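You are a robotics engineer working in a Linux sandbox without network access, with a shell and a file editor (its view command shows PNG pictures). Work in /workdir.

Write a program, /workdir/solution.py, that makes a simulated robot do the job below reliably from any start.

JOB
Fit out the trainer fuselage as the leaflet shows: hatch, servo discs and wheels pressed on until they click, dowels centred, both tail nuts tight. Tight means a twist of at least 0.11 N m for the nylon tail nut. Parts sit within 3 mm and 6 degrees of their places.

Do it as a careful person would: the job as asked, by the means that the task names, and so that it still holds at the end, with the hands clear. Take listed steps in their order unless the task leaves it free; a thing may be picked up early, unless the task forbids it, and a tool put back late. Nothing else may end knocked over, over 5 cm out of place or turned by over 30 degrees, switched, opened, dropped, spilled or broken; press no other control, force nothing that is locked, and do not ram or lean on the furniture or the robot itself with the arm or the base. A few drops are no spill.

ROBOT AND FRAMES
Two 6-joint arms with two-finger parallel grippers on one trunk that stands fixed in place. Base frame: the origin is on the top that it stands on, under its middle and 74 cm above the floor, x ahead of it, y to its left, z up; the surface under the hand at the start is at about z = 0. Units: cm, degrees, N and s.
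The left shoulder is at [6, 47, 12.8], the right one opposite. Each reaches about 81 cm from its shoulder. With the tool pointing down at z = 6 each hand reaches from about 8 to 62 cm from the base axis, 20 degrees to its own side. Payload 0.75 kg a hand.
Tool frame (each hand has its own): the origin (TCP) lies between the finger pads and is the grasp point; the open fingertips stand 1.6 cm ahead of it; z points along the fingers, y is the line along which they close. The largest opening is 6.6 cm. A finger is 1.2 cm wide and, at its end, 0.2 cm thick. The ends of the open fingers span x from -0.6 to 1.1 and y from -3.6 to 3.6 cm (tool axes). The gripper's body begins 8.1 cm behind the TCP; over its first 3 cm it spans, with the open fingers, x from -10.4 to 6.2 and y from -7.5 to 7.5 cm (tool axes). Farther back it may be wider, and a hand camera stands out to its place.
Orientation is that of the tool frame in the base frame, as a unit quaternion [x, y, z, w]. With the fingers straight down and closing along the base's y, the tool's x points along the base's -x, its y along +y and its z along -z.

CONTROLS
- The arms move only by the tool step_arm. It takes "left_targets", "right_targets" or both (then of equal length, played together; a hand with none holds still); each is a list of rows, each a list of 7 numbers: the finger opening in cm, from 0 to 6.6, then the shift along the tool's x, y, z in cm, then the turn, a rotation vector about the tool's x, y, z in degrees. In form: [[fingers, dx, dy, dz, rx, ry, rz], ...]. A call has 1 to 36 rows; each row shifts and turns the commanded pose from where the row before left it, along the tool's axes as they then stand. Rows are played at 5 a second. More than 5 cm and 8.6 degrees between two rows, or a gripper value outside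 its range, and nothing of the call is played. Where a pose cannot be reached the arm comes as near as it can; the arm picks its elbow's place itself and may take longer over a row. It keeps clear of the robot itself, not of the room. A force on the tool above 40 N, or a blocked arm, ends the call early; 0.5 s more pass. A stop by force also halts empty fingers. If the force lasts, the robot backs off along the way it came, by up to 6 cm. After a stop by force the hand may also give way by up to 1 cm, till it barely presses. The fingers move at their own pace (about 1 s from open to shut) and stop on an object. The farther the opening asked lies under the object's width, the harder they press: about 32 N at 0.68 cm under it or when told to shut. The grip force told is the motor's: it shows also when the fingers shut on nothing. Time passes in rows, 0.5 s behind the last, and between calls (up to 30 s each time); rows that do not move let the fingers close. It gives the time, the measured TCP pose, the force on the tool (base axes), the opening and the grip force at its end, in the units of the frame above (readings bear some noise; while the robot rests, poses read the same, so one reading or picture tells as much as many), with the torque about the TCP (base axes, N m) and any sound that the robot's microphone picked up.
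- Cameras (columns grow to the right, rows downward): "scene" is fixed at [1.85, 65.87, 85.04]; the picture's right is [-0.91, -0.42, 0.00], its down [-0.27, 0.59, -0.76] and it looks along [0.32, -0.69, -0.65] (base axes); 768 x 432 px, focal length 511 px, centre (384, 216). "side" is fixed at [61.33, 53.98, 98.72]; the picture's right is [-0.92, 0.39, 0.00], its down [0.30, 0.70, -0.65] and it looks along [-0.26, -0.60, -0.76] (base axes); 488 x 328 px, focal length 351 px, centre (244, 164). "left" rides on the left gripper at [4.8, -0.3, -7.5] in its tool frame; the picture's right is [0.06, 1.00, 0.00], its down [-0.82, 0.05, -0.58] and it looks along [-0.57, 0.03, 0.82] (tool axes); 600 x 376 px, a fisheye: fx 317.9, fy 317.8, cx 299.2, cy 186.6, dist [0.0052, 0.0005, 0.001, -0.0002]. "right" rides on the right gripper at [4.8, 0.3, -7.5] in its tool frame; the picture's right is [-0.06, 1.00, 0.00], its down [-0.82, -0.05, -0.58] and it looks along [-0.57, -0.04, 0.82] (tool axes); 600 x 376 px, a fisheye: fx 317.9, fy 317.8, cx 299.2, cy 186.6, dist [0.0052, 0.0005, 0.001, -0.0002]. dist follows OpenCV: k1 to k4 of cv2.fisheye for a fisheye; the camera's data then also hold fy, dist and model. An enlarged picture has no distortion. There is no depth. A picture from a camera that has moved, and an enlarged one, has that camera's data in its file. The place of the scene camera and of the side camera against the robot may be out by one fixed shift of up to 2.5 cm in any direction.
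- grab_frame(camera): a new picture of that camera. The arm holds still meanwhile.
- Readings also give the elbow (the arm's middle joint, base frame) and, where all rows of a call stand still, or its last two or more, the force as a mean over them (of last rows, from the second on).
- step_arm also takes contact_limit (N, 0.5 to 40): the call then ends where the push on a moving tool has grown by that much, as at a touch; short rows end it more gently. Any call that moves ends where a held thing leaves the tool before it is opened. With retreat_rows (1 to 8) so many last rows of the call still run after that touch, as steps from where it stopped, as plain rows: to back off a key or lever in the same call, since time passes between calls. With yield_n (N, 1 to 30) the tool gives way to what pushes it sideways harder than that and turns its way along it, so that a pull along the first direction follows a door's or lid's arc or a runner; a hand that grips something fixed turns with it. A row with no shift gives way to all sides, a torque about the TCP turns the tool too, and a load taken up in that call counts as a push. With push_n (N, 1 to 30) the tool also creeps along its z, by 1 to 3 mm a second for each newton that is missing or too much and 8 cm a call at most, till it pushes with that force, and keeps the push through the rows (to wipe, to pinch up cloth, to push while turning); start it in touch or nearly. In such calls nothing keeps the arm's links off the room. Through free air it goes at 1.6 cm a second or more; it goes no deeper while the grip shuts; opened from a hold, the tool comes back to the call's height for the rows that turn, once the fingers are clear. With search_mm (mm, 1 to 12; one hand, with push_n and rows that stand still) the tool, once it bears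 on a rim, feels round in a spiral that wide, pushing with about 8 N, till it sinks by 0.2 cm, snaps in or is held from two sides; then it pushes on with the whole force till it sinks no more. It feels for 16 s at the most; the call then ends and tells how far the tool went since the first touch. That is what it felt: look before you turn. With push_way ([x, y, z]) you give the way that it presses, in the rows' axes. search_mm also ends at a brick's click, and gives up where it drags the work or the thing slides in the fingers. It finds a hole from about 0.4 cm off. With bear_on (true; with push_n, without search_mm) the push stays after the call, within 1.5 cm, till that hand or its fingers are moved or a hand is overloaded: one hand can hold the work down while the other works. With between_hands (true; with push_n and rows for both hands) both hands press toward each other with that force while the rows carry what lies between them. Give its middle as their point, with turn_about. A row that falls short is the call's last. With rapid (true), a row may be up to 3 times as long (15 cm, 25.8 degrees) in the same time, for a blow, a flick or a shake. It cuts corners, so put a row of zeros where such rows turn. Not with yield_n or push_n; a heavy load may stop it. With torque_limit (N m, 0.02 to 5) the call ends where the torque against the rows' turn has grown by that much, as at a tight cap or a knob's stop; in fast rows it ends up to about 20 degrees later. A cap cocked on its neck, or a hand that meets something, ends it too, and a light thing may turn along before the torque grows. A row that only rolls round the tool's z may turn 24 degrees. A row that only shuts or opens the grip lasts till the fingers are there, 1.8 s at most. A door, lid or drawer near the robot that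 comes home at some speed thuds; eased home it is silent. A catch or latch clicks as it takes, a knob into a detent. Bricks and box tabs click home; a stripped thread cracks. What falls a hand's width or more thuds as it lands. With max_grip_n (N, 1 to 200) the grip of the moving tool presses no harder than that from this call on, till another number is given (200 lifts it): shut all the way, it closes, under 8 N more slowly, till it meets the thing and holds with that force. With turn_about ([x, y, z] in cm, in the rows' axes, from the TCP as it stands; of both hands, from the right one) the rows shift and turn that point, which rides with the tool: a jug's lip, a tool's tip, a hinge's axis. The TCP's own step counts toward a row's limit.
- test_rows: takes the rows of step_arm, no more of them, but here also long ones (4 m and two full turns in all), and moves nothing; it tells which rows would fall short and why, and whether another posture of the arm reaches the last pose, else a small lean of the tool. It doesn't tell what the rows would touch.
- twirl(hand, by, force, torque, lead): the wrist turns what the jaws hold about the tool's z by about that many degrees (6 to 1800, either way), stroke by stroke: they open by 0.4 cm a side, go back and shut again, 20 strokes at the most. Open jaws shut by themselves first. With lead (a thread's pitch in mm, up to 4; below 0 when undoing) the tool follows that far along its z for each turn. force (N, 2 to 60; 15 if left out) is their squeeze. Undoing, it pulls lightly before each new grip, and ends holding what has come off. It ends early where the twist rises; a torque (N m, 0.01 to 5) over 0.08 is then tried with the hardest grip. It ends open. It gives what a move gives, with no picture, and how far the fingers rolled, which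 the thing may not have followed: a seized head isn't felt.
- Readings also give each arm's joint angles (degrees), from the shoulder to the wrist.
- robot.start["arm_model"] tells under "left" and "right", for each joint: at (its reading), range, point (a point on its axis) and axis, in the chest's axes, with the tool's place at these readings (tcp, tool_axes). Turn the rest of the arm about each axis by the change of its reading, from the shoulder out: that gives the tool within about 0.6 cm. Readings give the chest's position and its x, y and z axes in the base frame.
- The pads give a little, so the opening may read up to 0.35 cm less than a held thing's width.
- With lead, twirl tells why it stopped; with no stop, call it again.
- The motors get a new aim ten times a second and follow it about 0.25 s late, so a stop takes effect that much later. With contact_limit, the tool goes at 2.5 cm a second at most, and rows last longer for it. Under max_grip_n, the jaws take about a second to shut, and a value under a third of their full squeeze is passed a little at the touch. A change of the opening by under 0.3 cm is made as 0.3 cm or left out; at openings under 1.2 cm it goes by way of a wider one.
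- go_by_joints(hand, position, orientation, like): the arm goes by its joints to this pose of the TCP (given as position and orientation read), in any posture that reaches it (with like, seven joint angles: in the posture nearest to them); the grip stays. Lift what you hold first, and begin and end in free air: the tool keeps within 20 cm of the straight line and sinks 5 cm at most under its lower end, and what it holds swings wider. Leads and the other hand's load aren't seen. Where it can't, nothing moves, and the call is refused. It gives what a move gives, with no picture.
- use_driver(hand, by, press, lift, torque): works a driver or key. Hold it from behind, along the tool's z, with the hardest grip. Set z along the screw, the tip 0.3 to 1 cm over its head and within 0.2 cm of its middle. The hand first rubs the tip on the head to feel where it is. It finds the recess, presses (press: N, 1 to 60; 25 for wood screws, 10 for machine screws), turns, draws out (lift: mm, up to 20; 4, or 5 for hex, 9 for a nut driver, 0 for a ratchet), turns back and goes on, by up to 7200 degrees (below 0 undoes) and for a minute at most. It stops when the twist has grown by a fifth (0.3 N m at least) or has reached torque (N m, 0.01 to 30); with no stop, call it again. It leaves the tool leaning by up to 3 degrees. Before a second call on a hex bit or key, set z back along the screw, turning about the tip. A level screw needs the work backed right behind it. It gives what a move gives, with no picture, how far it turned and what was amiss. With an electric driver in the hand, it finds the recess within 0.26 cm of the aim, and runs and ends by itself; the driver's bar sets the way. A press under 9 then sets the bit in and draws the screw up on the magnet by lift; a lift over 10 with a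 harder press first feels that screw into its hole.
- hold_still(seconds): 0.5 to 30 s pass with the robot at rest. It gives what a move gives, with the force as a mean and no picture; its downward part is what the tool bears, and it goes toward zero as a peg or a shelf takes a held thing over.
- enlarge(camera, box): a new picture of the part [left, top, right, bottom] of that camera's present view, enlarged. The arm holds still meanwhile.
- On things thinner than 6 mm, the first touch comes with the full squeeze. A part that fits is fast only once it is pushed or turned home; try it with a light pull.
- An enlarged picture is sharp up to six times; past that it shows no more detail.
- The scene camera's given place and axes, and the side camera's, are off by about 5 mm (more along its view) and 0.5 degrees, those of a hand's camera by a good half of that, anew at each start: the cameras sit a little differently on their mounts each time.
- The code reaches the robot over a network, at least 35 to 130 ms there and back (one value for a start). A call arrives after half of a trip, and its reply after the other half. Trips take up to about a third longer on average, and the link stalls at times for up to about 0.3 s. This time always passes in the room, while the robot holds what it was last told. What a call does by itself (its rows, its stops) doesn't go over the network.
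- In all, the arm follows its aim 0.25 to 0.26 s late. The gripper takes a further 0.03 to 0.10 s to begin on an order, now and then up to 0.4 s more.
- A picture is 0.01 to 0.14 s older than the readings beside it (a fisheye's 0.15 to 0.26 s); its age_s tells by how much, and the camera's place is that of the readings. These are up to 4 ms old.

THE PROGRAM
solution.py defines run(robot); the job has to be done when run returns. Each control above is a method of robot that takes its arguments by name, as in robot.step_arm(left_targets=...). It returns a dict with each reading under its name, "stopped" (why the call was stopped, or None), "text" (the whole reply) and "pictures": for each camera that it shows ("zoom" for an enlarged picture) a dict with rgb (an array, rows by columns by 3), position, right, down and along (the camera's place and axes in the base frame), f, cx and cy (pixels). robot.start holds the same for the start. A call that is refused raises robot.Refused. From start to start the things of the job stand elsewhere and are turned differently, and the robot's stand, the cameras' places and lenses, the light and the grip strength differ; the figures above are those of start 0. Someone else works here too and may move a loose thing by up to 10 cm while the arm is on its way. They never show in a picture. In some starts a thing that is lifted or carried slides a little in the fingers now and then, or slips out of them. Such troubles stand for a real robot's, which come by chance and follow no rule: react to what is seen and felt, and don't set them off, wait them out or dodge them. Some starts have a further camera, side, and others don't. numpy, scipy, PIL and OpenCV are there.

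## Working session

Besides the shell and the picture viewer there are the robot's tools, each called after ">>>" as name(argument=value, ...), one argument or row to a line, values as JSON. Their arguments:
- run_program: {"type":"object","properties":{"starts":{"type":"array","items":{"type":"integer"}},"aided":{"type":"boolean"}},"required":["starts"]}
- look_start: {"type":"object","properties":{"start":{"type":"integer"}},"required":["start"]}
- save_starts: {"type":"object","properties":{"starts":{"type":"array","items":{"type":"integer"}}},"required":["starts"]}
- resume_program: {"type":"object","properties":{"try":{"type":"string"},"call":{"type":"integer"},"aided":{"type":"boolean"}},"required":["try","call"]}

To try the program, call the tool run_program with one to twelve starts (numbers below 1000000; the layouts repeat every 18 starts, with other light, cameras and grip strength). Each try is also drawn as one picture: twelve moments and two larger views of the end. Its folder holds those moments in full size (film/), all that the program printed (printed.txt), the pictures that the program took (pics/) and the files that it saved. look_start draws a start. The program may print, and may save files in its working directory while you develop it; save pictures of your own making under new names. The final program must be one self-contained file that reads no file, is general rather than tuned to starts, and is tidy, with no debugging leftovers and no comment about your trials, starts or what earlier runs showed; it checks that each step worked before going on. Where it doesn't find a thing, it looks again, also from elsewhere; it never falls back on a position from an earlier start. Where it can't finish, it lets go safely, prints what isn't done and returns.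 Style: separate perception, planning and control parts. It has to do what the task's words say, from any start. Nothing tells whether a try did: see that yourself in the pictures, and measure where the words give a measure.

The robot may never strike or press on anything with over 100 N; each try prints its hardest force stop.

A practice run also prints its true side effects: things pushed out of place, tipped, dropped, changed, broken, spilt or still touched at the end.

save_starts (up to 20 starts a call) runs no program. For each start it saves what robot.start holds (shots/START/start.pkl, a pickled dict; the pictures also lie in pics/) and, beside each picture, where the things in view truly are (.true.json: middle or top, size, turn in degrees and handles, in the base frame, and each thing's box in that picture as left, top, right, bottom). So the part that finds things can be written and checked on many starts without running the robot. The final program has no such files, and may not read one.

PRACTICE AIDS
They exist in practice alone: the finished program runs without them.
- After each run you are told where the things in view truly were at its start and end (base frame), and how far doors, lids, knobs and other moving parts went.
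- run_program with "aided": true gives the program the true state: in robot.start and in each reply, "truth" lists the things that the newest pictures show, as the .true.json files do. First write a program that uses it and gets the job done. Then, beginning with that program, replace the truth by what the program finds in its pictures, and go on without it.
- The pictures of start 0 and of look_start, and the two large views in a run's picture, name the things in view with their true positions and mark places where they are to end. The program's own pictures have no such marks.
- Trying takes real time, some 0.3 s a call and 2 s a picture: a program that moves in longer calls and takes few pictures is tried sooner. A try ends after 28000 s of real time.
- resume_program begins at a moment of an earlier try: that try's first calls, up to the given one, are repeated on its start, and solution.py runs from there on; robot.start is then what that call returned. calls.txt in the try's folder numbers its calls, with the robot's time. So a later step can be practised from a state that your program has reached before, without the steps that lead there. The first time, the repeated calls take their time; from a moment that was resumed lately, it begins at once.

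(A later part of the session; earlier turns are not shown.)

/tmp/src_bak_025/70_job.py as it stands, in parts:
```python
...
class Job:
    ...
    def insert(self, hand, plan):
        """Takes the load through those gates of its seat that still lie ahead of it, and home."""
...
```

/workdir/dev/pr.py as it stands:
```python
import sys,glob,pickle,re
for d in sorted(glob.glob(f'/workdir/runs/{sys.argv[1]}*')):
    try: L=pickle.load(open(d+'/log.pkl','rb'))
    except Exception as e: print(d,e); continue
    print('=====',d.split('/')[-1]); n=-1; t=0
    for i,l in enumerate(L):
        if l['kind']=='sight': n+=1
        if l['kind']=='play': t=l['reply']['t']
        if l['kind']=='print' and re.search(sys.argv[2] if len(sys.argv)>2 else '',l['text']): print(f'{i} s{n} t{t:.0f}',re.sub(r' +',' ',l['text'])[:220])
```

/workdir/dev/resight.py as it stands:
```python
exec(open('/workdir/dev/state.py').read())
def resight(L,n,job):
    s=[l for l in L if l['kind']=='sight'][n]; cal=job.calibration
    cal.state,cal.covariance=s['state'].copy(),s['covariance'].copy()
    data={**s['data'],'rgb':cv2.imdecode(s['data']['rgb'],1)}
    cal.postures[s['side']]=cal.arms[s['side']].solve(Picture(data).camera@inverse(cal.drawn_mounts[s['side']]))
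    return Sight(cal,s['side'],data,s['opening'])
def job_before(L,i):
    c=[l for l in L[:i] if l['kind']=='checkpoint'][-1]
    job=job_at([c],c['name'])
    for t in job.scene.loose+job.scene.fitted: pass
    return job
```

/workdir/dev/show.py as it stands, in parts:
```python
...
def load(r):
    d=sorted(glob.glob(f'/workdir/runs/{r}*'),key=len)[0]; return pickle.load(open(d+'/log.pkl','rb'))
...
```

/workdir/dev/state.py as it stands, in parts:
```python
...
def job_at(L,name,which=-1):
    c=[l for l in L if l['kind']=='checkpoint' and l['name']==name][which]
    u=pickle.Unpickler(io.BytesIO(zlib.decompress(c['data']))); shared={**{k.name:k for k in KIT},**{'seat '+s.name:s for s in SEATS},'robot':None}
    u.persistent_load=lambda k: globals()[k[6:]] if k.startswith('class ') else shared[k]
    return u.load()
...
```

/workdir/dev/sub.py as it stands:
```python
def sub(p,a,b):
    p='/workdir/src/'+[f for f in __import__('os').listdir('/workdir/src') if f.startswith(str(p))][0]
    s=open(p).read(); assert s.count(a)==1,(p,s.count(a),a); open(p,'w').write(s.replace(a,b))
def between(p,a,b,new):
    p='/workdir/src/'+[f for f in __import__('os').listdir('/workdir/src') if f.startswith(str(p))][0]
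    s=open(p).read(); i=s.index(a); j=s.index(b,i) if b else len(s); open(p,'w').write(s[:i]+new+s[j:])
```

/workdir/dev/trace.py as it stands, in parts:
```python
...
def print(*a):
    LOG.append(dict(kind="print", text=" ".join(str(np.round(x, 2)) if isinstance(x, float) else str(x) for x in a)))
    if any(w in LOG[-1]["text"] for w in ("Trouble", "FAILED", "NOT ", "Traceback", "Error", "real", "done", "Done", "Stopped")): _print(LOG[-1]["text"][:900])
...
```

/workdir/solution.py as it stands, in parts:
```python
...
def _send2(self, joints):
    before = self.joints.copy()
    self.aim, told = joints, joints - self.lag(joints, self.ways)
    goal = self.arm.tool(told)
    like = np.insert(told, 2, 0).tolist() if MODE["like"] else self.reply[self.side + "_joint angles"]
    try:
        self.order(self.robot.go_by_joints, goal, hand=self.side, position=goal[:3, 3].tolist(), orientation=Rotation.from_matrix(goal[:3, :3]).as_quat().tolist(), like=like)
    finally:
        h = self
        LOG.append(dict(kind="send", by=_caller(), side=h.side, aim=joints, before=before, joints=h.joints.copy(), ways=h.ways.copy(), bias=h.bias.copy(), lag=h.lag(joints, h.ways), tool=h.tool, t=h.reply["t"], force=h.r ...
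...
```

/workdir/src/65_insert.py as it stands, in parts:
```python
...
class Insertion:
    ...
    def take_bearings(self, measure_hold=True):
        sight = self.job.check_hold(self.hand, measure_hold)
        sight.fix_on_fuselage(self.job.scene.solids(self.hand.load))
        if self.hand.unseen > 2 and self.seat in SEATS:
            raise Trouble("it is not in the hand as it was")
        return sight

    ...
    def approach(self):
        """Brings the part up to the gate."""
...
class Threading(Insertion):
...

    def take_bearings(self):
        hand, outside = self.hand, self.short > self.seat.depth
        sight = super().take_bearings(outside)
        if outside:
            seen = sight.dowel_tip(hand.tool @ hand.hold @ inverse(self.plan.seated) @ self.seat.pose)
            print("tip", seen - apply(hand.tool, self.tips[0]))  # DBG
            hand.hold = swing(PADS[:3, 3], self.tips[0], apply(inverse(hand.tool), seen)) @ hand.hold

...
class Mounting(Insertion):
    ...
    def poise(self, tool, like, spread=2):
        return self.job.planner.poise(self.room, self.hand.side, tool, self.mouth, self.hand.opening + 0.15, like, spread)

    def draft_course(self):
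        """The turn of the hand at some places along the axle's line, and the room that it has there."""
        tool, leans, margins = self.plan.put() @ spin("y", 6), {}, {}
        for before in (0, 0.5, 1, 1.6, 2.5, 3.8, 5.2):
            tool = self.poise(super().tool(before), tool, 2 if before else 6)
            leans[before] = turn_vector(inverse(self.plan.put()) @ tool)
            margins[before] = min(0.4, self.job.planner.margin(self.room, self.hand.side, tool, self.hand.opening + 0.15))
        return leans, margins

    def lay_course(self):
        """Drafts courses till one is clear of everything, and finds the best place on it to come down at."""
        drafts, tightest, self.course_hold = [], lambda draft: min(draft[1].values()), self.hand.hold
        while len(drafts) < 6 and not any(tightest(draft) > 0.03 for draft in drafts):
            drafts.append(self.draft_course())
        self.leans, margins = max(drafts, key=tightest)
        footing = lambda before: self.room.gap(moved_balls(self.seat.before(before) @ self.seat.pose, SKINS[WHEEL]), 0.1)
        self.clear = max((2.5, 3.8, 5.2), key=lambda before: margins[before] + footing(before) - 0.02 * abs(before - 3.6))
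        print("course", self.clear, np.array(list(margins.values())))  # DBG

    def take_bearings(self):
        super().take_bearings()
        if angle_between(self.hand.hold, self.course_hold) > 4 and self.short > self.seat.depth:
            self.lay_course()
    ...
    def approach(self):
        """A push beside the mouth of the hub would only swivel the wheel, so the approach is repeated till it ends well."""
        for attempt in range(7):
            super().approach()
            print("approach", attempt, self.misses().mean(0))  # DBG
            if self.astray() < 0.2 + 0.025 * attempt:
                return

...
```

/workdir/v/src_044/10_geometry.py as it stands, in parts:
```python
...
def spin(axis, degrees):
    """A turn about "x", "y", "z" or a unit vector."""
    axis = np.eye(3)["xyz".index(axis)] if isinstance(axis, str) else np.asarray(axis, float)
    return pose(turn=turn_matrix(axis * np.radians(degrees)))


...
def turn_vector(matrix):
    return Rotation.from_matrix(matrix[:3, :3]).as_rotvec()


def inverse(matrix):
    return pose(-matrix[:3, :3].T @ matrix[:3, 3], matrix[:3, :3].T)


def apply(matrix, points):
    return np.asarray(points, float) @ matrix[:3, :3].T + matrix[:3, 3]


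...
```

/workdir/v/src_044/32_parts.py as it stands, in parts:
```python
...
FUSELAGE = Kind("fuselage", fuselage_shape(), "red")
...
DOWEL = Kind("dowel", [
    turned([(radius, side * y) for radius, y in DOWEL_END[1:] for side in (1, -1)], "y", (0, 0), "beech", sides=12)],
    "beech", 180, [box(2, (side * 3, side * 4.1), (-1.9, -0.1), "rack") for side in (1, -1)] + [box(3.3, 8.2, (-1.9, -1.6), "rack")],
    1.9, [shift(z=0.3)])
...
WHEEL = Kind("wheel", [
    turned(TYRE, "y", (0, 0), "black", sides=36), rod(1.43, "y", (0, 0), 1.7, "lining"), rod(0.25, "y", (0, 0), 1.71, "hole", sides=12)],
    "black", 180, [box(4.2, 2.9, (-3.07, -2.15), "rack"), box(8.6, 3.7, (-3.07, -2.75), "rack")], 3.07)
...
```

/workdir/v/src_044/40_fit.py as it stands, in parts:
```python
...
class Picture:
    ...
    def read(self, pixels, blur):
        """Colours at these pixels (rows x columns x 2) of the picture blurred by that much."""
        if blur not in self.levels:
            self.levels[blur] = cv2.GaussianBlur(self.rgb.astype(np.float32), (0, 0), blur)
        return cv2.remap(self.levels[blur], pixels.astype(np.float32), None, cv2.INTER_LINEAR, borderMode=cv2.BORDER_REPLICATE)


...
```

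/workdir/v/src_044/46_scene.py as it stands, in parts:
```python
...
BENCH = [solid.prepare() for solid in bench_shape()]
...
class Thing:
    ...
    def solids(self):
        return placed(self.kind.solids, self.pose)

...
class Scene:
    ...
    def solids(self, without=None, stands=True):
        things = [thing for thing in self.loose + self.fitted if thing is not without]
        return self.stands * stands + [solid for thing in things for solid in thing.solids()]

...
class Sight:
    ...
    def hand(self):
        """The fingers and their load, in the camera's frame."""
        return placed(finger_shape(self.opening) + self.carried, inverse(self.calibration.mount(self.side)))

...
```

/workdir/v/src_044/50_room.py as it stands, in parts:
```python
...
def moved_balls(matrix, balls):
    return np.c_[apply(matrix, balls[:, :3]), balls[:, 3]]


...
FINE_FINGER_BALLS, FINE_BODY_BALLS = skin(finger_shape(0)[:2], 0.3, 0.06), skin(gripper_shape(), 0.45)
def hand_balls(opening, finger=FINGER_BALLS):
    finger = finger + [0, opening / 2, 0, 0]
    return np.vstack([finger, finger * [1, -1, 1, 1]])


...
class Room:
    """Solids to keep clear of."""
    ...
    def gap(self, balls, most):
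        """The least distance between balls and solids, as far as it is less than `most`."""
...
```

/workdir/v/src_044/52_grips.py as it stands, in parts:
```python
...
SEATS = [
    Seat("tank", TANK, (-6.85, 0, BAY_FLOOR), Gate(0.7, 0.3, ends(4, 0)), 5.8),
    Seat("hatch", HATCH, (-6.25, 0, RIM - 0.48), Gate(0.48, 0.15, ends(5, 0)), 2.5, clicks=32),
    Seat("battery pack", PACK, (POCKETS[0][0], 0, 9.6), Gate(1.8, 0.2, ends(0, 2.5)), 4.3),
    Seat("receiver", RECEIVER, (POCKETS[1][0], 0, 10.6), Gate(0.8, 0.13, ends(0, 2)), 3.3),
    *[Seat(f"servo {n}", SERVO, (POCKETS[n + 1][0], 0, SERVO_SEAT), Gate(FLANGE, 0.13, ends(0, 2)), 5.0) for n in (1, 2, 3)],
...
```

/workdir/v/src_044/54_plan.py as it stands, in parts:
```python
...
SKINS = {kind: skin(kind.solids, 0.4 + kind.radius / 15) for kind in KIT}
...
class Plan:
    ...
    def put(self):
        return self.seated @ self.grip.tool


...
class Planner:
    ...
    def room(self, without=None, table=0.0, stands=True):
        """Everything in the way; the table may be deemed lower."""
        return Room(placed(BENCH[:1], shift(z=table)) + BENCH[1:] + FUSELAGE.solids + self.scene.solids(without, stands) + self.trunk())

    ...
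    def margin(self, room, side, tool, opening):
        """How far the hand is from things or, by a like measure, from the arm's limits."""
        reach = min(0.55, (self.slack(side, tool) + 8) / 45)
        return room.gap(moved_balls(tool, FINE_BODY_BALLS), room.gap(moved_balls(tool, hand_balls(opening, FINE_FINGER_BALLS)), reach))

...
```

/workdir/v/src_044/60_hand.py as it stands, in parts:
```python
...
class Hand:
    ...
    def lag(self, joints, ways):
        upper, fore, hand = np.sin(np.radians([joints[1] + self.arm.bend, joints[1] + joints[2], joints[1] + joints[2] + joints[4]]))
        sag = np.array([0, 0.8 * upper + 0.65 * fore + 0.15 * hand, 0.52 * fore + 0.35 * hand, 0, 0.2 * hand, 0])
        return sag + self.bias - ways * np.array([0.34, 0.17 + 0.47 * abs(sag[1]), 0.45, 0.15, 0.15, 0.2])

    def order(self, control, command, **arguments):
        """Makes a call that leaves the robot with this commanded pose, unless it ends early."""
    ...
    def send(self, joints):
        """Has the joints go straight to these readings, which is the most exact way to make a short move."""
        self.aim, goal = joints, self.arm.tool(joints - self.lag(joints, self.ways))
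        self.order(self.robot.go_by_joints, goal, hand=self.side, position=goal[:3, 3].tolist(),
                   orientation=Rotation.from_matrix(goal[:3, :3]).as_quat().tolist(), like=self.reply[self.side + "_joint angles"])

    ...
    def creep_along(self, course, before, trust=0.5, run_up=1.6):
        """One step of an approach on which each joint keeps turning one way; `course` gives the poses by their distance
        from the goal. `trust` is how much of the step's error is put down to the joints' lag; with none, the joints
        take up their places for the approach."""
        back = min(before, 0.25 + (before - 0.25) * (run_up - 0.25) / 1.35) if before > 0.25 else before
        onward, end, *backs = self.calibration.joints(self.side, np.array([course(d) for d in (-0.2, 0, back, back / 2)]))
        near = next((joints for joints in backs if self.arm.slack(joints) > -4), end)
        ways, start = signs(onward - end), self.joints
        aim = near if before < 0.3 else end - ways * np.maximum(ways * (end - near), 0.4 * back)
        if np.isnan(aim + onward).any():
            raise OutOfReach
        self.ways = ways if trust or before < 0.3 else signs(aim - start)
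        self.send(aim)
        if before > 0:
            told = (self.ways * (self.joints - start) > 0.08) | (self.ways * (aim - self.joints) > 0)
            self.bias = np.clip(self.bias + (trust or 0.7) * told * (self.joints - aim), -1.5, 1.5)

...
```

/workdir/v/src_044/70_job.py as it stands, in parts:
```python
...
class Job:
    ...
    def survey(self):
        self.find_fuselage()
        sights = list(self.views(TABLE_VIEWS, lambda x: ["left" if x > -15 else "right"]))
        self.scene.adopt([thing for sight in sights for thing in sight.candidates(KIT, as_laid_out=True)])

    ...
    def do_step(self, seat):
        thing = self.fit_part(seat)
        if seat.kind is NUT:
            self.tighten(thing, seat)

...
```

```bash
cd /workdir; cat > /tmp/e2.py <<'E'
exec(open('/workdir/dev/sub.py').read())
sub(60,'''        self.aim, goal = joints, self.arm.tool(joints - self.lag(joints, self.ways))
        self.order(self.robot.go_by_joints, goal, hand=self.side, position=goal[:3, 3].tolist(),
                   orientation=Rotation.from_matrix(goal[:3, :3]).as_quat().tolist(), like=self.reply[self.side + "_joint angles"])''',
'''        self.aim, told = joints, joints - self.lag(joints, self.ways)
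        goal = self.arm.tool(told)
        self.order(self.robot.go_by_joints, goal, hand=self.side, position=goal[:3, 3].tolist(),
                   orientation=Rotation.from_matrix(goal[:3, :3]).as_quat().tolist(), like=np.insert(told, 2, 0).tolist())''')
sub(60,'''        from the goal. `trust` is how much of the step's error is put down to the joints' lag; with none, the joints
        take up their places for the approach."""''','''        from the goal. `trust` is how much of the step's error is put down to the joints' lag (less with the arm at full
        stretch, where it is erratic); with none, the joints take up their places for the approach."""''')
sub(60,'''            self.bias = np.clip(self.bias + (trust or 0.7) * told * (self.joints - aim), -1.5, 1.5)''',
'''            share = (trust or 0.7) * np.interp(aim[2] - self.arm.bend, (25, 35), (0.35, 1))
            self.bias = np.clip(self.bias + share * told * (self.joints - aim), -1.5, 1.5)''')
between(65,'''    def draft_course(self):''','''    def take_bearings(self):
        super().take_bearings()
        if angle''','''    def draft_course(self):
        """The turn of the hand at some places along the axle's line; the best place to come down at; and the least room
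        that the hand has from there on."""
        tool, leans, margins = self.plan.put() @ spin("y", 6), {}, {}
        for before in (0, 0.5, 1, 1.6, 2.5, 3.8, 5.2):
            tool = self.poise(super().tool(before), tool, 2 if before else 6)
            leans[before] = turn_vector(inverse(self.plan.put()) @ tool)
            margins[before] = min(0.4, self.job.planner.margin(self.room, self.hand.side, tool, self.hand.opening + 0.15))
        footing = lambda before: self.room.gap(moved_balls(self.seat.before(before) @ self.seat.pose, SKINS[WHEEL]), 0.1)
        clear = max((2.5, 3.8, 5.2), key=lambda before: margins[before] + footing(before) - 0.02 * abs(before - 3.6))
        print("draft", clear, np.array(list(margins.values())))  # DBG
        return leans, clear, min(margin for before, margin in margins.items() if before <= clear)

    def lay_course(self):
        """Drafts courses till one is clear of everything."""
        drafts, self.course_hold = [], self.hand.hold
        while len(drafts) < 6 and not any(room > 0.03 for _, _, room in drafts):
            drafts.append(self.draft_course())
        self.leans, self.clear, _ = max(drafts, key=lambda draft: draft[2])
        print("course", self.clear, np.degrees(list(self.leans.values())).round().tolist())  # DBG

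''')
E
python /tmp/e2.py; sed -n '/def draft_course/,/def tool/p' src/65_insert.py | tail -22; cat > dev/x9.py <<'E'
TIME_LIMIT = 760
def experiment(robot):
    job = Job(robot); job.survey()
    job.do_step(SEATS[10])
    job.do_step(SEATS[16])
    print("done right wheel")
E
./build.sh dev/trace.py dev/x9.py
cat > /tmp/t10.py <<'E'
exec(open('/workdir/dev/resight.py').read())
for run,a,b in (('044_start72',1388,1412),('044_start72',1677,1698),('044_start76',1525,1546),('041_start58',1384,1408)):
    L=load(run); job=job_at(L,'right wheel'); job.scene.mistakes=[]
    dow=Room([s for t in job.scene.fitted if t.kind is DOWEL for s in t.solids()]); fus=Room(FUSELAGE.solids); ben=Room(BENCH[1:]); hat=Room([s for t in job.scene.fitted if t.kind is not DOWEL for s in t.solids()])
    print(run)
    for i in range(a,b):
        l=L[i]
        if l['kind'] in('play','send'):
            T=l['tool']; B=moved_balls(T,FINE_BODY_BALLS); F=moved_balls(T,hand_balls(5.35,FINE_FINGER_BALLS))
            print(i,l['kind'],'y',apply(T,[.3,0,1.6])[1].round(2),'dowel',np.array([dow.gap(B,2),dow.gap(F,2)]),'fus',np.array([fus.gap(B,2),fus.gap(F,2)]),'bench',np.array([ben.gap(B,2),ben.gap(F,2)]),'other',round(hat.gap(B,2),2))
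E
timeout 100 python /tmp/t10.py
```

```text
            tool = self.poise(super().tool(before), tool, 2 if before else 6)
            leans[before] = turn_vector(inverse(self.plan.put()) @ tool)
            margins[before] = min(0.4, self.job.planner.margin(self.room, self.hand.side, tool, self.hand.opening + 0.15))
        footing = lambda before: self.room.gap(moved_balls(self.seat.before(before) @ self.seat.pose, SKINS[WHEEL]), 0.1)
        clear = max((2.5, 3.8, 5.2), key=lambda before: margins[before] + footing(before) - 0.02 * abs(before - 3.6))
        print("draft", clear, np.array(list(margins.values())))  # DBG
        return leans, clear, min(margin for before, margin in margins.items() if before <= clear)

    def lay_course(self):
        """Drafts courses till one is clear of everything."""
        drafts, self.course_hold = [], self.hand.hold
        while len(drafts) < 6 and not any(room > 0.03 for _, _, room in drafts):
            drafts.append(self.draft_course())
        self.leans, self.clear, _ = max(drafts, key=lambda draft: draft[2])
        print("course", self.clear, np.degrees(list(self.leans.values())).round().tolist())  # DBG

    def take_bearings(self):
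        super().take_bearings()
        if angle_between(self.hand.hold, self.course_hold) > 4 and self.short > self.seat.depth:
            self.lay_course()

    def tool(self, before):
2661 solution.py
044_start72
1388 send y -12.27 dowel [1.2 2. ] fus [0.23 2.  ] bench [0.27 0.12] other 0.2
1389 send y -13.31 dowel [1.8 2. ] fus [0.13 2.  ] bench [1.78 0.13] other 0.05
1390 send y -13.2 dowel [1.66 2.  ] fus [0.43 2.  ] bench [1.26 0.02] other 0.38
1391 send y -12.74 dowel [1.14 2.  ] fus [0.37 2.  ] bench [ 0.58 -0.18] other 0.26
1396 send y -12.51 dowel [1.01 2.  ] fus [0.4 2. ] bench [-0.  -0.1] other 0.32
1397 send y -13.09 dowel [1.73 2.  ] fus [-0.03  2.  ] bench [1.75 0.04] other -0.14
1398 send y -13.24 dowel [1.69 2.  ] fus [0.45 2.  ] bench [1.31 0.01] other 0.38
1399 send y -12.74 dowel [1.3 2. ] fus [0.22 2.  ] bench [ 0.84 -0.17] other 0.18
1404 send y -12.54 dowel [0.98 2.  ] fus [0.43 2.  ] bench [-0.14 -0.09] other 0.35
1405 send y -12.11 dowel [0.67 2.  ] fus [0.37 2.  ] bench [-0.23 -0.04] other 0.4
1407 send y -12.05 dowel [0.45 2.  ] fus [0.56 1.99] bench [-0.44 -0.18] other 0.6
1408 play y -12.06 dowel [0.74 2.  ] fus [0.3 2. ] bench [-0.34  0.12] other 0.24
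1409 send y -12.06 dowel [0.58 2.  ] fus [0.68 2.  ] bench [-0.53 -0.28] other 0.73
1411 send y -13.18 dowel [1.77 2.  ] fus [0.07 2.  ] bench [1.68 0.08] other -0.05
044_start72
1677 send y -12.29 dowel [1.03 2.  ] fus [0.5 2. ] bench [-0.13 -0.05] other 0.45
1678 send y -11.89 dowel [0.69 2.  ] fus [0.33 2.  ] bench [ 0.05 -0.01] other 0.29
1680 send y -11.72 dowel [0.43 2.  ] fus [0.44 2.  ] bench [-0.12 -0.13] other 0.46
1681 play y -11.52 dowel [0.85 2.  ] fus [0.05 2.  ] bench [0.23 0.3 ] other 0.03
1682 send y -11.43 dowel [0.45 2.  ] fus [0.29 2.  ] bench [ 0.13 -0.01] other 0.31
1689 play y -10.64 dowel [0.43 2.  ] fus [0.46 1.57] bench [-0.12 -0.06] other 0.46
1690 play y -10.7 dowel [0.26 2.  ] fus [0.18 1.62] bench [0.1  0.13] other 0.23
1692 play y -10.41 dowel [0.64 2.  ] fus [0.5  1.46] bench [-0.22 -0.07] other 0.52
1693 play y -10.49 dowel [0.45 2.  ] fus [0.21 1.48] bench [0.1 0.1] other 0.21
1695 play y -10.32 dowel [0.66 2.  ] fus [0.45 1.36] bench [-0.24 -0.02] other 0.46
1696 play y -10.41 dowel [0.47 2.  ] fus [0.19 1.42] bench [0.06 0.11] other 0.18
044_start76
1525 send y -12.06 dowel [1.38 2.  ] fus [0.22 2.  ] bench [0.19 0.34] other 0.16
1526 send y -11.96 dowel [1.28 2.  ] fus [0.32 2.  ] bench [0.23 0.18] other 0.25
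1528 send y -11.85 dowel [0.94 2.  ] fus [0.5 2. ] bench [-0.02 -0.  ] other 0.49
1529 play y -11.46 dowel [1.34 1.94] fus [-0.  2.] bench [0.4  0.56] other -0.04
1530 send y -11.41 dowel [0.94 2.  ] fus [0.29 2.  ] bench [0.19 0.21] other 0.26
1537 play y -10.73 dowel [0.72 2.  ] fus [0.66 1.78] bench [-0.08 -0.2 ] other 0.72
1538 play y -10.83 dowel [0.76 2.  ] fus [0.34 1.93] bench [0.2  0.12] other 0.38
1540 play y -10.62 dowel [0.87 2.  ] fus [0.67 1.7 ] bench [-0.16 -0.19] other 0.75
1541 play y -10.72 dowel [0.83 2.  ] fus [0.34 1.83] bench [0.13 0.15] other 0.36
1543 play y -10.55 dowel [0.96 2.  ] fus [0.68 1.63] bench [-0.25 -0.18] other 0.78
1544 play y -10.63 dowel [0.89 2.  ] fus [0.4  1.78] bench [0.07 0.15] other 0.39
041_start58
1384 send y -12.12 dowel [1.6 2. ] fus [0.36 2.  ] bench [0.21 0.27] other 0.31
1385 send y -11.77 dowel [0.97 2.  ] fus [0.38 2.  ] bench [0.04 0.1 ] other 0.32
1387 send y -11.58 dowel [0.6 2. ] fus [0.45 2.  ] bench [0.11 0.  ] other 0.48
1388 play y -11.46 dowel [0.98 2.  ] fus [0.16 2.  ] bench [0.33 0.29] other 0.12
1389 send y -11.16 dowel [0.56 2.  ] fus [0.27 2.  ] bench [0.21 0.15] other 0.32
1395 play y -10.28 dowel [0.27 2.  ] fus [0.79 1.4 ] bench [ 0.04 -0.14] other 0.78
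1396 play y -10.24 dowel [0.11 2.  ] fus [0.4  1.47] bench [0.53 0.16] other 0.4
1398 play y -10.19 dowel [0.29 2.  ] fus [0.78 1.37] bench [ 0.06 -0.12] other 0.77
1399 play y -10.03 dowel [0.18 2.  ] fus [0.36 1.33] bench [0.43 0.21] other 0.35
1401 play y -9.94 dowel [0.3 2. ] fus [0.55 1.22] bench [0.15 0.1 ] other 0.53
1402 play y -9.9 dowel [0.35 2.  ] fus [0.5  1.26] bench [0.34 0.06] other 0.47
1404 play y -9.88 dowel [0.36 2.  ] fus [0.49 1.27] bench [0.3  0.09] other 0.46
1405 play y -9.91 dowel [0.35 2.  ] fus [0.51 1.28] bench [0.35 0.06] other 0.48
```

>>> run_program(
  starts=[72,76,54,58,36,22],
)

```text
start 72: the program ran to its end; ended at 202 s after 106 calls; force stops 0; side effects: none; picture: runs/046_start72/film.png
truly, at the start (base frame, cm): fuel tank middle [38.7, 19.0, 1.9], turned -83.0 degrees; receiver pack middle [27.3, -24.6, 1.4], turned -107.0 degrees; radio receiver middle [31.6, -19.0, 0.9], turned -101.0 degrees; tray servo middle [21.3, -30.7, 2.1], turned -113.0 degrees; tray servo middle [24.6, -38.7, 2.1], turned -91.0 degrees; tray servo middle [32.5, -47.5, 2.1], turned -87.0 degrees; wing dowel middle [29.9, -6.2, 1.9], turned -95.0 degrees; wing dowel middle [29.6, -9.4, 1.9], turned -95.0 degrees; tailplane middle [25.3, -65.3, 2.1], turned -100.0 degrees; tail fin middle [61.1, 17.4, 5.6], turned -122.0 degrees; tank hatch middle [30.8, 5.4, 1.1], turned -84.0 degrees; servo disc middle [29.3, -33.5, 0.5], turned -83.0 degrees; servo disc middle [34.6, -33.6, 0.5], turned -89.0 degrees; servo disc middle [30.9, -39.3, 0.5], turned -101.0 degrees; nylon tail nut middle [33.5, -54.9, 0.6], turned -64.0 degrees; nylon tail nut middle [19.2, -47.1, 0.6], turned -58.0 degrees
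truly, at the end (base frame, cm): fuel tank middle [38.7, 19.0, 1.9], turned -83.0 degrees; receiver pack middle [27.3, -24.6, 1.4], turned -107.0 degrees; radio receiver middle [31.6, -19.0, 0.9], turned -101.0 degrees; tray servo middle [21.3, -30.7, 2.1], turned -113.0 degrees; tray servo middle [24.6, -38.7, 2.1], turned -91.0 degrees; tray servo middle [32.5, -47.5, 2.1], turned -87.0 degrees; wing dowel middle [44.0, -10.9, 12.0], turned -90.0 degrees; wing dowel middle [29.7, -9.5, 1.9], turned -95.0 degrees; tailplane middle [25.3, -65.3, 2.1], turned -100.0 degrees; tail fin middle [61.1, 17.4, 5.6], turned -122.0 degrees; tank hatch middle [30.8, 5.4, 1.1], turned -84.0 degrees; servo disc middle [29.3, -33.5, 0.5], turned -83.0 degrees; servo disc middle [34.6, -33.6, 0.5], turned -89.0 degrees; servo disc middle [30.9, -39.3, 0.5], turned -101.0 degrees; nylon tail nut middle [33.5, -54.9, 0.6], turned -64.0 degrees; nylon tail nut middle [19.2, -47.1, 0.6], turned -58.0 degrees
done right wheel
real 419 cpu 80

start 76: the program ran to its end; ended at 209 s after 112 calls; force stops 0; side effects: none; picture: runs/046_start76/film.png
truly, at the start (base frame, cm): fuel tank middle [36.5, 19.7, 1.9], turned -116.0 degrees; receiver pack middle [26.5, -25.9, 1.4], turned -78.0 degrees; radio receiver middle [33.8, -26.2, 0.9], turned -117.0 degrees; tray servo middle [20.4, -30.7, 2.1], turned -92.0 degrees; tray servo middle [24.5, -38.1, 2.1], turned -82.0 degrees; tray servo middle [25.4, -44.4, 2.1], turned -77.0 degrees; wing dowel middle [32.8, -11.0, 1.9], turned -94.0 degrees; wing dowel middle [32.5, -14.2, 1.9], turned -94.0 degrees; tailplane middle [26.7, -62.8, 2.1], turned -97.0 degrees; tail fin middle [61.1, 8.6, 5.6], turned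 -111.0 degrees; tank hatch middle [19.9, -6.6, 1.1], turned -95.0 degrees; servo disc middle [34.3, -32.0, 0.5], turned -74.0 degrees; servo disc middle [28.3, -30.8, 0.5], turned -93.0 degrees; servo disc middle [34.3, -42.5, 0.5], turned -113.0 degrees; nylon tail nut middle [33.9, -51.9, 0.6], turned -122.0 degrees; nylon tail nut middle [25.7, -54.9, 0.6], turned -96.0 degrees
truly, at the end (base frame, cm): fuel tank middle [36.5, 19.7, 1.9], turned -116.0 degrees; receiver pack middle [26.5, -25.9, 1.4], turned -78.0 degrees; radio receiver middle [33.8, -26.2, 0.9], turned -117.0 degrees; tray servo middle [20.4, -30.7, 2.1], turned -92.0 degrees; tray servo middle [24.5, -38.1, 2.1], turned -82.0 degrees; tray servo middle [25.4, -44.4, 2.1], turned -77.0 degrees; wing dowel middle [43.9, -10.9, 12.0], turned -90.0 degrees; wing dowel middle [32.5, -14.2, 1.9], turned -95.0 degrees; tailplane middle [26.7, -62.8, 2.1], turned -97.0 degrees; tail fin middle [61.1, 8.6, 5.6], turned -111.0 degrees; tank hatch middle [19.9, -6.6, 1.1], turned -95.0 degrees; servo disc middle [34.3, -32.0, 0.5], turned -74.0 degrees; servo disc middle [28.3, -30.8, 0.5], turned -93.0 degrees; servo disc middle [34.3, -42.5, 0.5], turned -113.0 degrees; nylon tail nut middle [33.9, -51.9, 0.6], turned -122.0 degrees; nylon tail nut middle [25.7, -54.9, 0.6], turned -96.0 degrees
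done right wheel
real 408 cpu 75

start 54: the program ran to its end; ended at 209 s after 113 calls; force stops 0; side effects: none; picture: runs/046_start54/film.png
truly, at the start (base frame, cm): fuel tank middle [38.7, 19.0, 1.9], turned -83.0 degrees; receiver pack middle [27.3, -24.6, 1.4], turned -107.0 degrees; radio receiver middle [31.6, -19.0, 0.9], turned -101.0 degrees; tray servo middle [21.3, -30.7, 2.1], turned -113.0 degrees; tray servo middle [24.6, -38.7, 2.1], turned -91.0 degrees; tray servo middle [32.5, -47.5, 2.1], turned -87.0 degrees; wing dowel middle [29.9, -6.2, 1.9], turned -95.0 degrees; wing dowel middle [29.7, -9.4, 1.9], turned -95.0 degrees; tailplane middle [25.3, -65.3, 2.1], turned -100.0 degrees; tail fin middle [61.1, 17.4, 5.6], turned -122.0 degrees; tank hatch middle [30.8, 5.5, 1.1], turned -84.0 degrees; servo disc middle [29.3, -33.5, 0.5], turned -83.0 degrees; servo disc middle [34.6, -33.6, 0.5], turned -89.0 degrees; servo disc middle [30.9, -39.3, 0.5], turned -101.0 degrees; nylon tail nut middle [33.6, -54.9, 0.6], turned -63.0 degrees; nylon tail nut middle [19.2, -47.1, 0.6], turned -58.0 degrees
truly, at the end (base frame, cm): fuel tank middle [38.7, 19.0, 1.9], turned -83.0 degrees; receiver pack middle [27.3, -24.6, 1.4], turned -107.0 degrees; radio receiver middle [31.6, -19.0, 0.9], turned -101.0 degrees; tray servo middle [21.3, -30.7, 2.1], turned -113.0 degrees; tray servo middle [24.6, -38.7, 2.1], turned -91.0 degrees; tray servo middle [32.5, -47.5, 2.1], turned -87.0 degrees; wing dowel middle [29.9, -6.2, 1.9], turned -95.0 degrees; wing dowel middle [44.0, -10.9, 12.0], turned -90.0 degrees; tailplane middle [25.3, -65.3, 2.1], turned -100.0 degrees; tail fin middle [61.1, 17.4, 5.6],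 turned -122.0 degrees; tank hatch middle [30.8, 5.5, 1.1], turned -84.0 degrees; nylon tail nut middle [33.6, -54.9, 0.6], turned -63.0 degrees; nylon tail nut middle [19.2, -47.1, 0.6], turned -58.0 degrees; main wheel middle [15.2, 22.5, 3.1], turned -68.0 degrees; main wheel middle [53.7, -7.0, 4.0], turned -90.0 degrees; dowel rest middle [29.8, -7.9, 0.9], turned -5.0 degrees
done right wheel
real 386 cpu 74

start 58: the program ran to its end; ended at 209 s after 115 calls; force stops 0; side effects: none; picture: runs/046_start58/film.png
truly, at the start (base frame, cm): fuel tank middle [36.5, 19.7, 1.9], turned -116.0 degrees; receiver pack middle [26.5, -25.9, 1.4], turned -78.0 degrees; radio receiver middle [33.8, -26.2, 0.9], turned -117.0 degrees; tray servo middle [20.4, -30.7, 2.1], turned -92.0 degrees; tray servo middle [24.5, -38.1, 2.1], turned -82.0 degrees; tray servo middle [25.4, -44.4, 2.1], turned -77.0 degrees; wing dowel middle [32.8, -11.0, 1.9], turned -94.0 degrees; wing dowel middle [32.5, -14.2, 1.9], turned -94.0 degrees; tailplane middle [26.7, -62.8, 2.1], turned -97.0 degrees; tail fin middle [61.1, 8.6, 5.6], turned -111.0 degrees; tank hatch middle [19.9, -6.6, 1.1], turned -95.0 degrees; servo disc middle [34.3, -32.0, 0.5], turned -74.0 degrees; servo disc middle [28.3, -30.8, 0.5], turned -93.0 degrees; servo disc middle [34.3, -42.5, 0.5], turned -113.0 degrees; nylon tail nut middle [33.9, -51.9, 0.6], turned -122.0 degrees; nylon tail nut middle [25.7, -54.9, 0.6], turned -96.0 degrees
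truly, at the end (base frame, cm): fuel tank middle [36.5, 19.7, 1.9], turned -116.0 degrees; receiver pack middle [26.5, -25.9, 1.4], turned -78.0 degrees; radio receiver middle [33.8, -26.2, 0.9], turned -117.0 degrees; tray servo middle [20.4, -30.7, 2.1], turned -92.0 degrees; tray servo middle [24.5, -38.1, 2.1], turned -82.0 degrees; tray servo middle [25.4, -44.4, 2.1], turned -77.0 degrees; wing dowel middle [44.0, -10.9, 12.0], turned -90.0 degrees; wing dowel middle [32.6, -14.3, 1.9], turned -94.0 degrees; tailplane middle [26.7, -62.8, 2.1], turned -97.0 degrees; tail fin middle [61.1, 8.6, 5.6], turned -111.0 degrees; tank hatch middle [19.9, -6.6, 1.1], turned -95.0 degrees; servo disc middle [34.3, -32.0, 0.5], turned -74.0 degrees; servo disc middle [28.3, -30.8, 0.5], turned -93.0 degrees; servo disc middle [34.3, -42.5, 0.5], turned -113.0 degrees; nylon tail nut middle [33.9, -51.9, 0.6], turned -122.0 degrees; nylon tail nut middle [25.7, -54.9, 0.6], turned -96.0 degrees
done right wheel
real 393 cpu 75

start 36: the program ran to its end; ended at 205 s after 103 calls; force stops 0; side effects: none; picture: runs/046_start36/film.png
truly, at the start (base frame, cm): fuel tank middle [38.7, 19.0, 1.9], turned -83.0 degrees; receiver pack middle [27.3, -24.6, 1.4], turned -107.0 degrees; radio receiver middle [31.6, -19.0, 0.9], turned -101.0 degrees; tray servo middle [21.3, -30.7, 2.1], turned -113.0 degrees; tray servo middle [24.6, -38.7, 2.1], turned -91.0 degrees; tray servo middle [32.5, -47.5, 2.1], turned -87.0 degrees; wing dowel middle [29.9, -6.2, 1.9], turned -95.0 degrees; wing dowel middle [29.6, -9.4, 1.9], turned -95.0 degrees; tailplane middle [25.3, -65.3, 2.1], turned -100.0 degrees; tail fin middle [61.1, 17.4, 5.6],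 turned -122.0 degrees; tank hatch middle [30.8, 5.4, 1.1], turned -84.0 degrees; servo disc middle [29.3, -33.5, 0.5], turned -83.0 degrees; servo disc middle [34.6, -33.6, 0.5], turned -89.0 degrees; servo disc middle [30.9, -39.3, 0.5], turned -101.0 degrees; nylon tail nut middle [33.5, -54.9, 0.6], turned -64.0 degrees; nylon tail nut middle [19.2, -47.1, 0.6], turned -58.0 degrees
truly, at the end (base frame, cm): fuel tank middle [38.7, 19.0, 1.9], turned -83.0 degrees; receiver pack middle [27.3, -24.6, 1.4], turned -107.0 degrees; radio receiver middle [31.6, -19.0, 0.9], turned -101.0 degrees; tray servo middle [21.3, -30.7, 2.1], turned -113.0 degrees; tray servo middle [24.6, -38.7, 2.1], turned -91.0 degrees; tray servo middle [32.5, -47.5, 2.1], turned -87.0 degrees; wing dowel middle [29.9, -6.3, 1.9], turned -95.0 degrees; wing dowel middle [43.9, -10.9, 12.0], turned -90.0 degrees; tailplane middle [25.3, -65.3, 2.1], turned -100.0 degrees; tail fin middle [61.1, 17.4, 5.6], turned -122.0 degrees; tank hatch middle [30.8, 5.4, 1.1], turned -84.0 degrees; servo disc middle [30.9, -39.3, 0.5], turned -101.0 degrees; nylon tail nut middle [33.5, -54.9, 0.6], turned -64.0 degrees; nylon tail nut middle [19.2, -47.1, 0.6], turned -58.0 degrees; main wheel middle [15.3, 22.4, 3.1], turned -68.0 degrees; main wheel middle [53.7, -7.0, 4.0], turned -90.0 degrees
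done right wheel
real 412 cpu 81

start 22: the program ran to its end; ended at 209 s after 112 calls; force stops 0; side effects: none; picture: runs/046_start22/film.png
truly, at the start (base frame, cm): fuel tank middle [36.5, 19.7, 1.9], turned -116.0 degrees; receiver pack middle [26.5, -25.9, 1.4], turned -78.0 degrees; radio receiver middle [33.8, -26.2, 0.9], turned -117.0 degrees; tray servo middle [20.4, -30.7, 2.1], turned -92.0 degrees; tray servo middle [24.5, -38.1, 2.1], turned -82.0 degrees; tray servo middle [25.4, -44.4, 2.1], turned -77.0 degrees; wing dowel middle [32.8, -11.0, 1.9], turned -94.0 degrees; wing dowel middle [32.5, -14.2, 1.9], turned -94.0 degrees; tailplane middle [26.7, -62.8, 2.1], turned -97.0 degrees; tail fin middle [61.1, 8.6, 5.6], turned -111.0 degrees; tank hatch middle [19.9, -6.6, 1.1], turned -95.0 degrees; servo disc middle [34.3, -32.0, 0.5], turned -74.0 degrees; servo disc middle [28.3, -30.8, 0.5], turned -93.0 degrees; servo disc middle [34.3, -42.5, 0.5], turned -113.0 degrees; nylon tail nut middle [33.9, -51.9, 0.6], turned -122.0 degrees; nylon tail nut middle [25.7, -54.9, 0.6], turned -96.0 degrees
truly, at the end (base frame, cm): fuel tank middle [36.5, 19.7, 1.9], turned -116.0 degrees; receiver pack middle [26.5, -25.9, 1.4], turned -78.0 degrees; radio receiver middle [33.8, -26.2, 0.9], turned -117.0 degrees; tray servo middle [20.4, -30.7, 2.1], turned -92.0 degrees; tray servo middle [24.5, -38.1, 2.1], turned -82.0 degrees; tray servo middle [25.4, -44.4, 2.1], turned -77.0 degrees; wing dowel middle [43.9, -10.9, 12.0], turned -90.0 degrees; wing dowel middle [32.5, -14.4, 1.9], turned -94.0 degrees; tailplane middle [26.7, -62.8, 2.1], turned -97.0 degrees; tail fin middle [61.1, 8.6, 5.6], turned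 -111.0 degrees; tank hatch middle [19.9, -6.6, 1.1], turned -95.0 degrees; servo disc middle [34.3, -32.0, 0.5], turned -74.0 degrees; servo disc middle [28.3, -30.8, 0.5], turned -93.0 degrees; servo disc middle [34.3, -42.5, 0.5], turned -113.0 degrees; main wheel middle [22.0, 25.5, 3.1], turned -117.0 degrees; main wheel middle [53.7, -7.0, 4.0], turned 90.0 degrees
done right wheel
real 423 cpu 81
```

```bash
cd /workdir; python dev/pr.py 046 '' | grep -v " AB \| held \| real \|done\| thread \|on rim\| tip " | cut -c1-190
```

```text
===== 046_start22
60 s11 t100 dowel grip miss [-0.05 0. -0.07] width -0.15 tilt 19.52 right 32.8
102 s16 t105 front dowel try 0 miss [ 0.13 0.05 -0.12]
125 s19 t132 front dowel short 0.18
136 s20 t138 front dowel seen 0.68 short, aside 0.1 0.06 angle 0.43
153 s21 t153 wheel grip miss [ 0.1 -0.05 -0.02] width -0.09 tilt 31.15 right 32.9
158 s22 t155 draft 2.5 [ 0.4 0.4 0.4 0.4 0.4 0.3 -0.15]
159 s22 t155 course 2.5 [[-5.0, -5.0, 1.0], [-5.0, -4.0, 0.0], [-6.0, -3.0, 5.0], [-4.0, -4.0, 8.0], [-4.0, -2.0, 15.0], [-8.0, 4.0, 20.0], [-10.0, 17.0, 10.0]]
166 s23 t180 down [-0.12 -0.07 -0.15] [-9.0, -5.9, -0.3]
184 s25 t180 approach 0 [-0.01 0.12 -0.06]
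185 s25 t180 right wheel try 0 miss [-0.01 0.12 -0.06]
189 s25 t192 wiggled [-0.04 0.89 0.13]
197 s26 t197 stuck 1.34 -0.05 0.13 [0.01 0. 0.11]
198 s26 t197 right wheel short 0.13 
200 s26 t200 press 0.45 [ 0.07 -0.02 0.1 ] [23.7, 5.1, -1.7] 
202 s26 t203 press 0.72 [0.06 0.19 0.1 ] [30.9, 6.8, -0.5] snap
209 s27 t209 right wheel seen 0.82 short, aside 0.11 0.02 angle 4.66
===== 046_start36
60 s11 t102 dowel grip miss [-0.14 -0.06 -0.15] width -0.14 tilt 19.78 right 29.0
94 s15 t107 front dowel try 0 miss [ 0.14 0.07 -0.02]
98 s15 t119 wiggled [-0.05 -0.86 0.06]
119 s18 t133 front dowel short 0.14
130 s19 t140 front dowel seen 0.74 short, aside 0.08 0.07 angle 0.49
147 s20 t156 wheel grip miss [0.07 0.01 0.06] width -0.08 tilt 25.29 right 28.4
152 s21 t158 draft 2.5 [ 0.4 0.4 0.4 0.4 0.38 0.23 -0.24]
153 s21 t158 course 2.5 [[-6.0, -3.0, 1.0], [-5.0, -3.0, 5.0], [-4.0, -3.0, 7.0], [-4.0, -2.0, 9.0], [-4.0, -1.0, 15.0], [-7.0, 4.0, 19.0], [-1.0, 15.0, 10.0]]
160 s22 t178 down [-0.23 0.06 -0.16] [-11.6, -7.1, -0.8]
170 s23 t178 approach 0 [ 0.14 0.13 -0.1 ]
171 s23 t178 right wheel try 0 miss [ 0.14 0.13 -0.1 ]
181 s24 t189 stuck 0.5 -0.05 0.29 [0.11 0. 0.1 ]
184 s24 t193 stuck 0.29 -0.05 0.27 [0.11 0. 0.12]
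185 s24 t193 right wheel short 0.27 
187 s24 t196 press 0.45 [ 0.09 -0.13 0.12] [13.3, -0.2, -2.2] 
189 s24 t199 press 0.72 [ 0.08 -0.03 0.1 ] [16.8, -3.2, -5.0] snap
196 s25 t205 right wheel seen 0.8 short, aside 0.1 0.01 angle 4.97
===== 046_start54
60 s11 t104 dowel grip miss [ 0.01 -0.09 0.03] width -0.14 tilt 19.83 right 26.9
103 s16 t108 front dowel try 0 miss [-0.05 -0.13 -0.02]
123 s19 t136 front dowel short 0.14
134 s20 t142 front dowel seen 0.79 short, aside 0.04 0.08 angle 0.55
151 s21 t158 wheel grip miss [ 0.09 -0. 0.04] width -0.07 tilt 25.34 right 26.6
156 s22 t160 draft 2.5 [ 0.4 0.4 0.4 0.4 0.38 0.22 -0.17]
157 s22 t160 course 2.5 [[-5.0, -3.0, 1.0], [-5.0, -3.0, 5.0], [-4.0, -2.0, 8.0], [-4.0, -2.0, 8.0], [-4.0, -1.0, 14.0], [-7.0, 4.0, 20.0], [-7.0, 16.0, 13.0]]
164 s23 t179 down [-0.02 -0.02 -0.01] [-11.4, -8.6, -1.3]
190 s26 t179 approach 0 [-0. -0.03 -0.11]
191 s26 t179 right wheel try 0 miss [-0. -0.03 -0.11]
195 s26 t195 wiggled [0.14 0.76 0.04]
203 s27 t199 right wheel short 0.22 
205 s27 t202 press 0.45 [0.05 0.06 0.05] [3.1, -6.6, -8.1] snap
212 s28 t208 right wheel seen 0.81 short, aside 0.12 0.05 angle 4.98
===== 046_start58
60 s11 t101 dowel grip miss [-0.1 -0.02 -0.04] width -0.14 tilt 19.42 right 24.9
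103 s16 t105 front dowel try 0 miss [ 0.23 0.06 -0.07]
126 s19 t134 front dowel short 0.16
137 s20 t140 front dowel seen 0.75 short, aside -0.04 0.07 angle 0.51
154 s21 t154 wheel grip miss [ 0.07 -0.09 0.06] width -0.07 tilt 30.83 right 24.8
160 s22 t156 draft 2.5 [ 0.4 0.4 0.4 0.4 0.28 -0.19 -0.23]
161 s22 t156 course 2.5 [[-5.0, -3.0, 0.0], [-5.0, -3.0, 1.0], [-5.0, -3.0, 1.0], [-3.0, -3.0, 8.0], [-4.0, -1.0, 10.0], [-2.0, 4.0, 11.0], [-1.0, 13.0, 13.0]]
168 s23 t181 down [-0.16 -0.14 0.02] [-10.6, -6.6, 0.0]
194 s26 t181 approach 0 [-0.15 0.26 -0.06]
195 s26 t181 right wheel try 0 miss [-0.15 0.26 -0.06]
204 s27 t197 right wheel short 0.24 
206 s27 t200 press 0.45 [-0.02 -0.09 0.08] [17.3, 2.2, -3.3] 
208 s27 t203 press 0.72 [-0.03 0.01 0.02] [15.8, -6.3, -4.3] snap
215 s28 t208 right wheel seen 0.81 short, aside 0.09 0.02 angle 6.56
===== 046_start72
60 s11 t101 dowel grip miss [-0.17 0.02 -0.15] width -0.15 tilt 19.61 right 33.1
83 s14 t107 front dowel try 0 miss [ 0.01 -0.12 -0. ]
105 s17 t125 front dowel short 0.16
116 s18 t132 front dowel seen 0.77 short, aside 0.0 0.07 angle 0.41
133 s19 t148 wheel grip miss [ 0.11 -0.04 -0.01] width -0.08 tilt 25.47 right 33.3
138 s20 t150 draft 2.5 [ 0.4 0.4 0.4 0.4 0.29 -0.2 -0.24]
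139 s20 t150 course 2.5 [[-5.0, -3.0, 1.0], [-5.0, -3.0, 4.0], [-5.0, -2.0, 6.0], [-4.0, -2.0, 8.0], [-2.0, -1.0, 12.0], [-2.0, 4.0, 10.0], [-0.0, 14.0, 10.0]]
146 s21 t169 down [-0.09 0.06 -0.14] [-10.7, -6.7, -0.8]
172 s24 t169 approach 0 [ 0.01 0.15 -0.02]
173 s24 t169 right wheel try 0 miss [ 0.01 0.15 -0.02]
177 s24 t183 wiggled [-0.03 0.76 -0.06]
185 s25 t189 stuck 1.45 -0.05 0.29 [-0.11 0. 0.03]
188 s25 t193 stuck 0.29 -0.05 0.3 [-0.09 0. 0.02]
189 s25 t193 right wheel short 0.3 
191 s25 t196 press 0.45 [-0.15 -0.09 -0.01] [10.0, -3.5, -3.2] snap
198 s26 t202 right wheel seen 0.78 short, aside 0.09 0.02 angle 6.14
===== 046_start76
60 s11 t98 dowel grip miss [ 0.02 -0.05 0.01] width -0.14 tilt 19.57 right 32.8
104 s16 t103 front dowel try 0 miss [ 0.09 0.06 -0.03]
133 s19 t130 front dowel short 0.19
144 s20 t139 front dowel seen 0.76 short, aside 0.06 0.09 angle 0.45
161 s21 t154 wheel grip miss [0.11 0.15 0.04] width -0.08 tilt 31.06 right 33.0
167 s22 t156 draft 3.8 [ 0.4 0.4 0.4 0.4 0.2 0.31 -0.15]
168 s22 t156 course 3.8 [[-5.0, -4.0, 0.0], [-5.0, -4.0, 0.0], [-5.0, -3.0, 6.0], [-4.0, -3.0, 8.0], [-4.0, -1.0, 10.0], [-8.0, 5.0, 22.0], [-9.0, 11.0, 21.0]]
175 s23 t180 down [-0.26 -0.11 -0.1 ] [-10.9, -7.2, -1.2]
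185 s24 t180 approach 0 [-0.15 0.01 -0.08]
186 s24 t180 right wheel try 0 miss [-0.15 0.01 -0.08]
190 s24 t188 wiggled [-0. 0.73 0.02]
198 s25 t194 stuck 1.43 -0.05 0.26 [-0.04 -0. 0.05]
201 s25 t198 stuck 0.26 -0.05 0.26 [-0.05 -0. 0.06]
202 s25 t198 right wheel short 0.26 
204 s25 t201 press 0.45 [-0.02 -0.22 0.07] [9.5, -3.3, -6.8] 
206 s25 t204 press 0.72 [ 0. -0.08 0.02] [14.8, -5.8, -6.1] snap
213 s26 t209 right wheel seen 0.77 short, aside 0.1 0.03 angle 4.13
```

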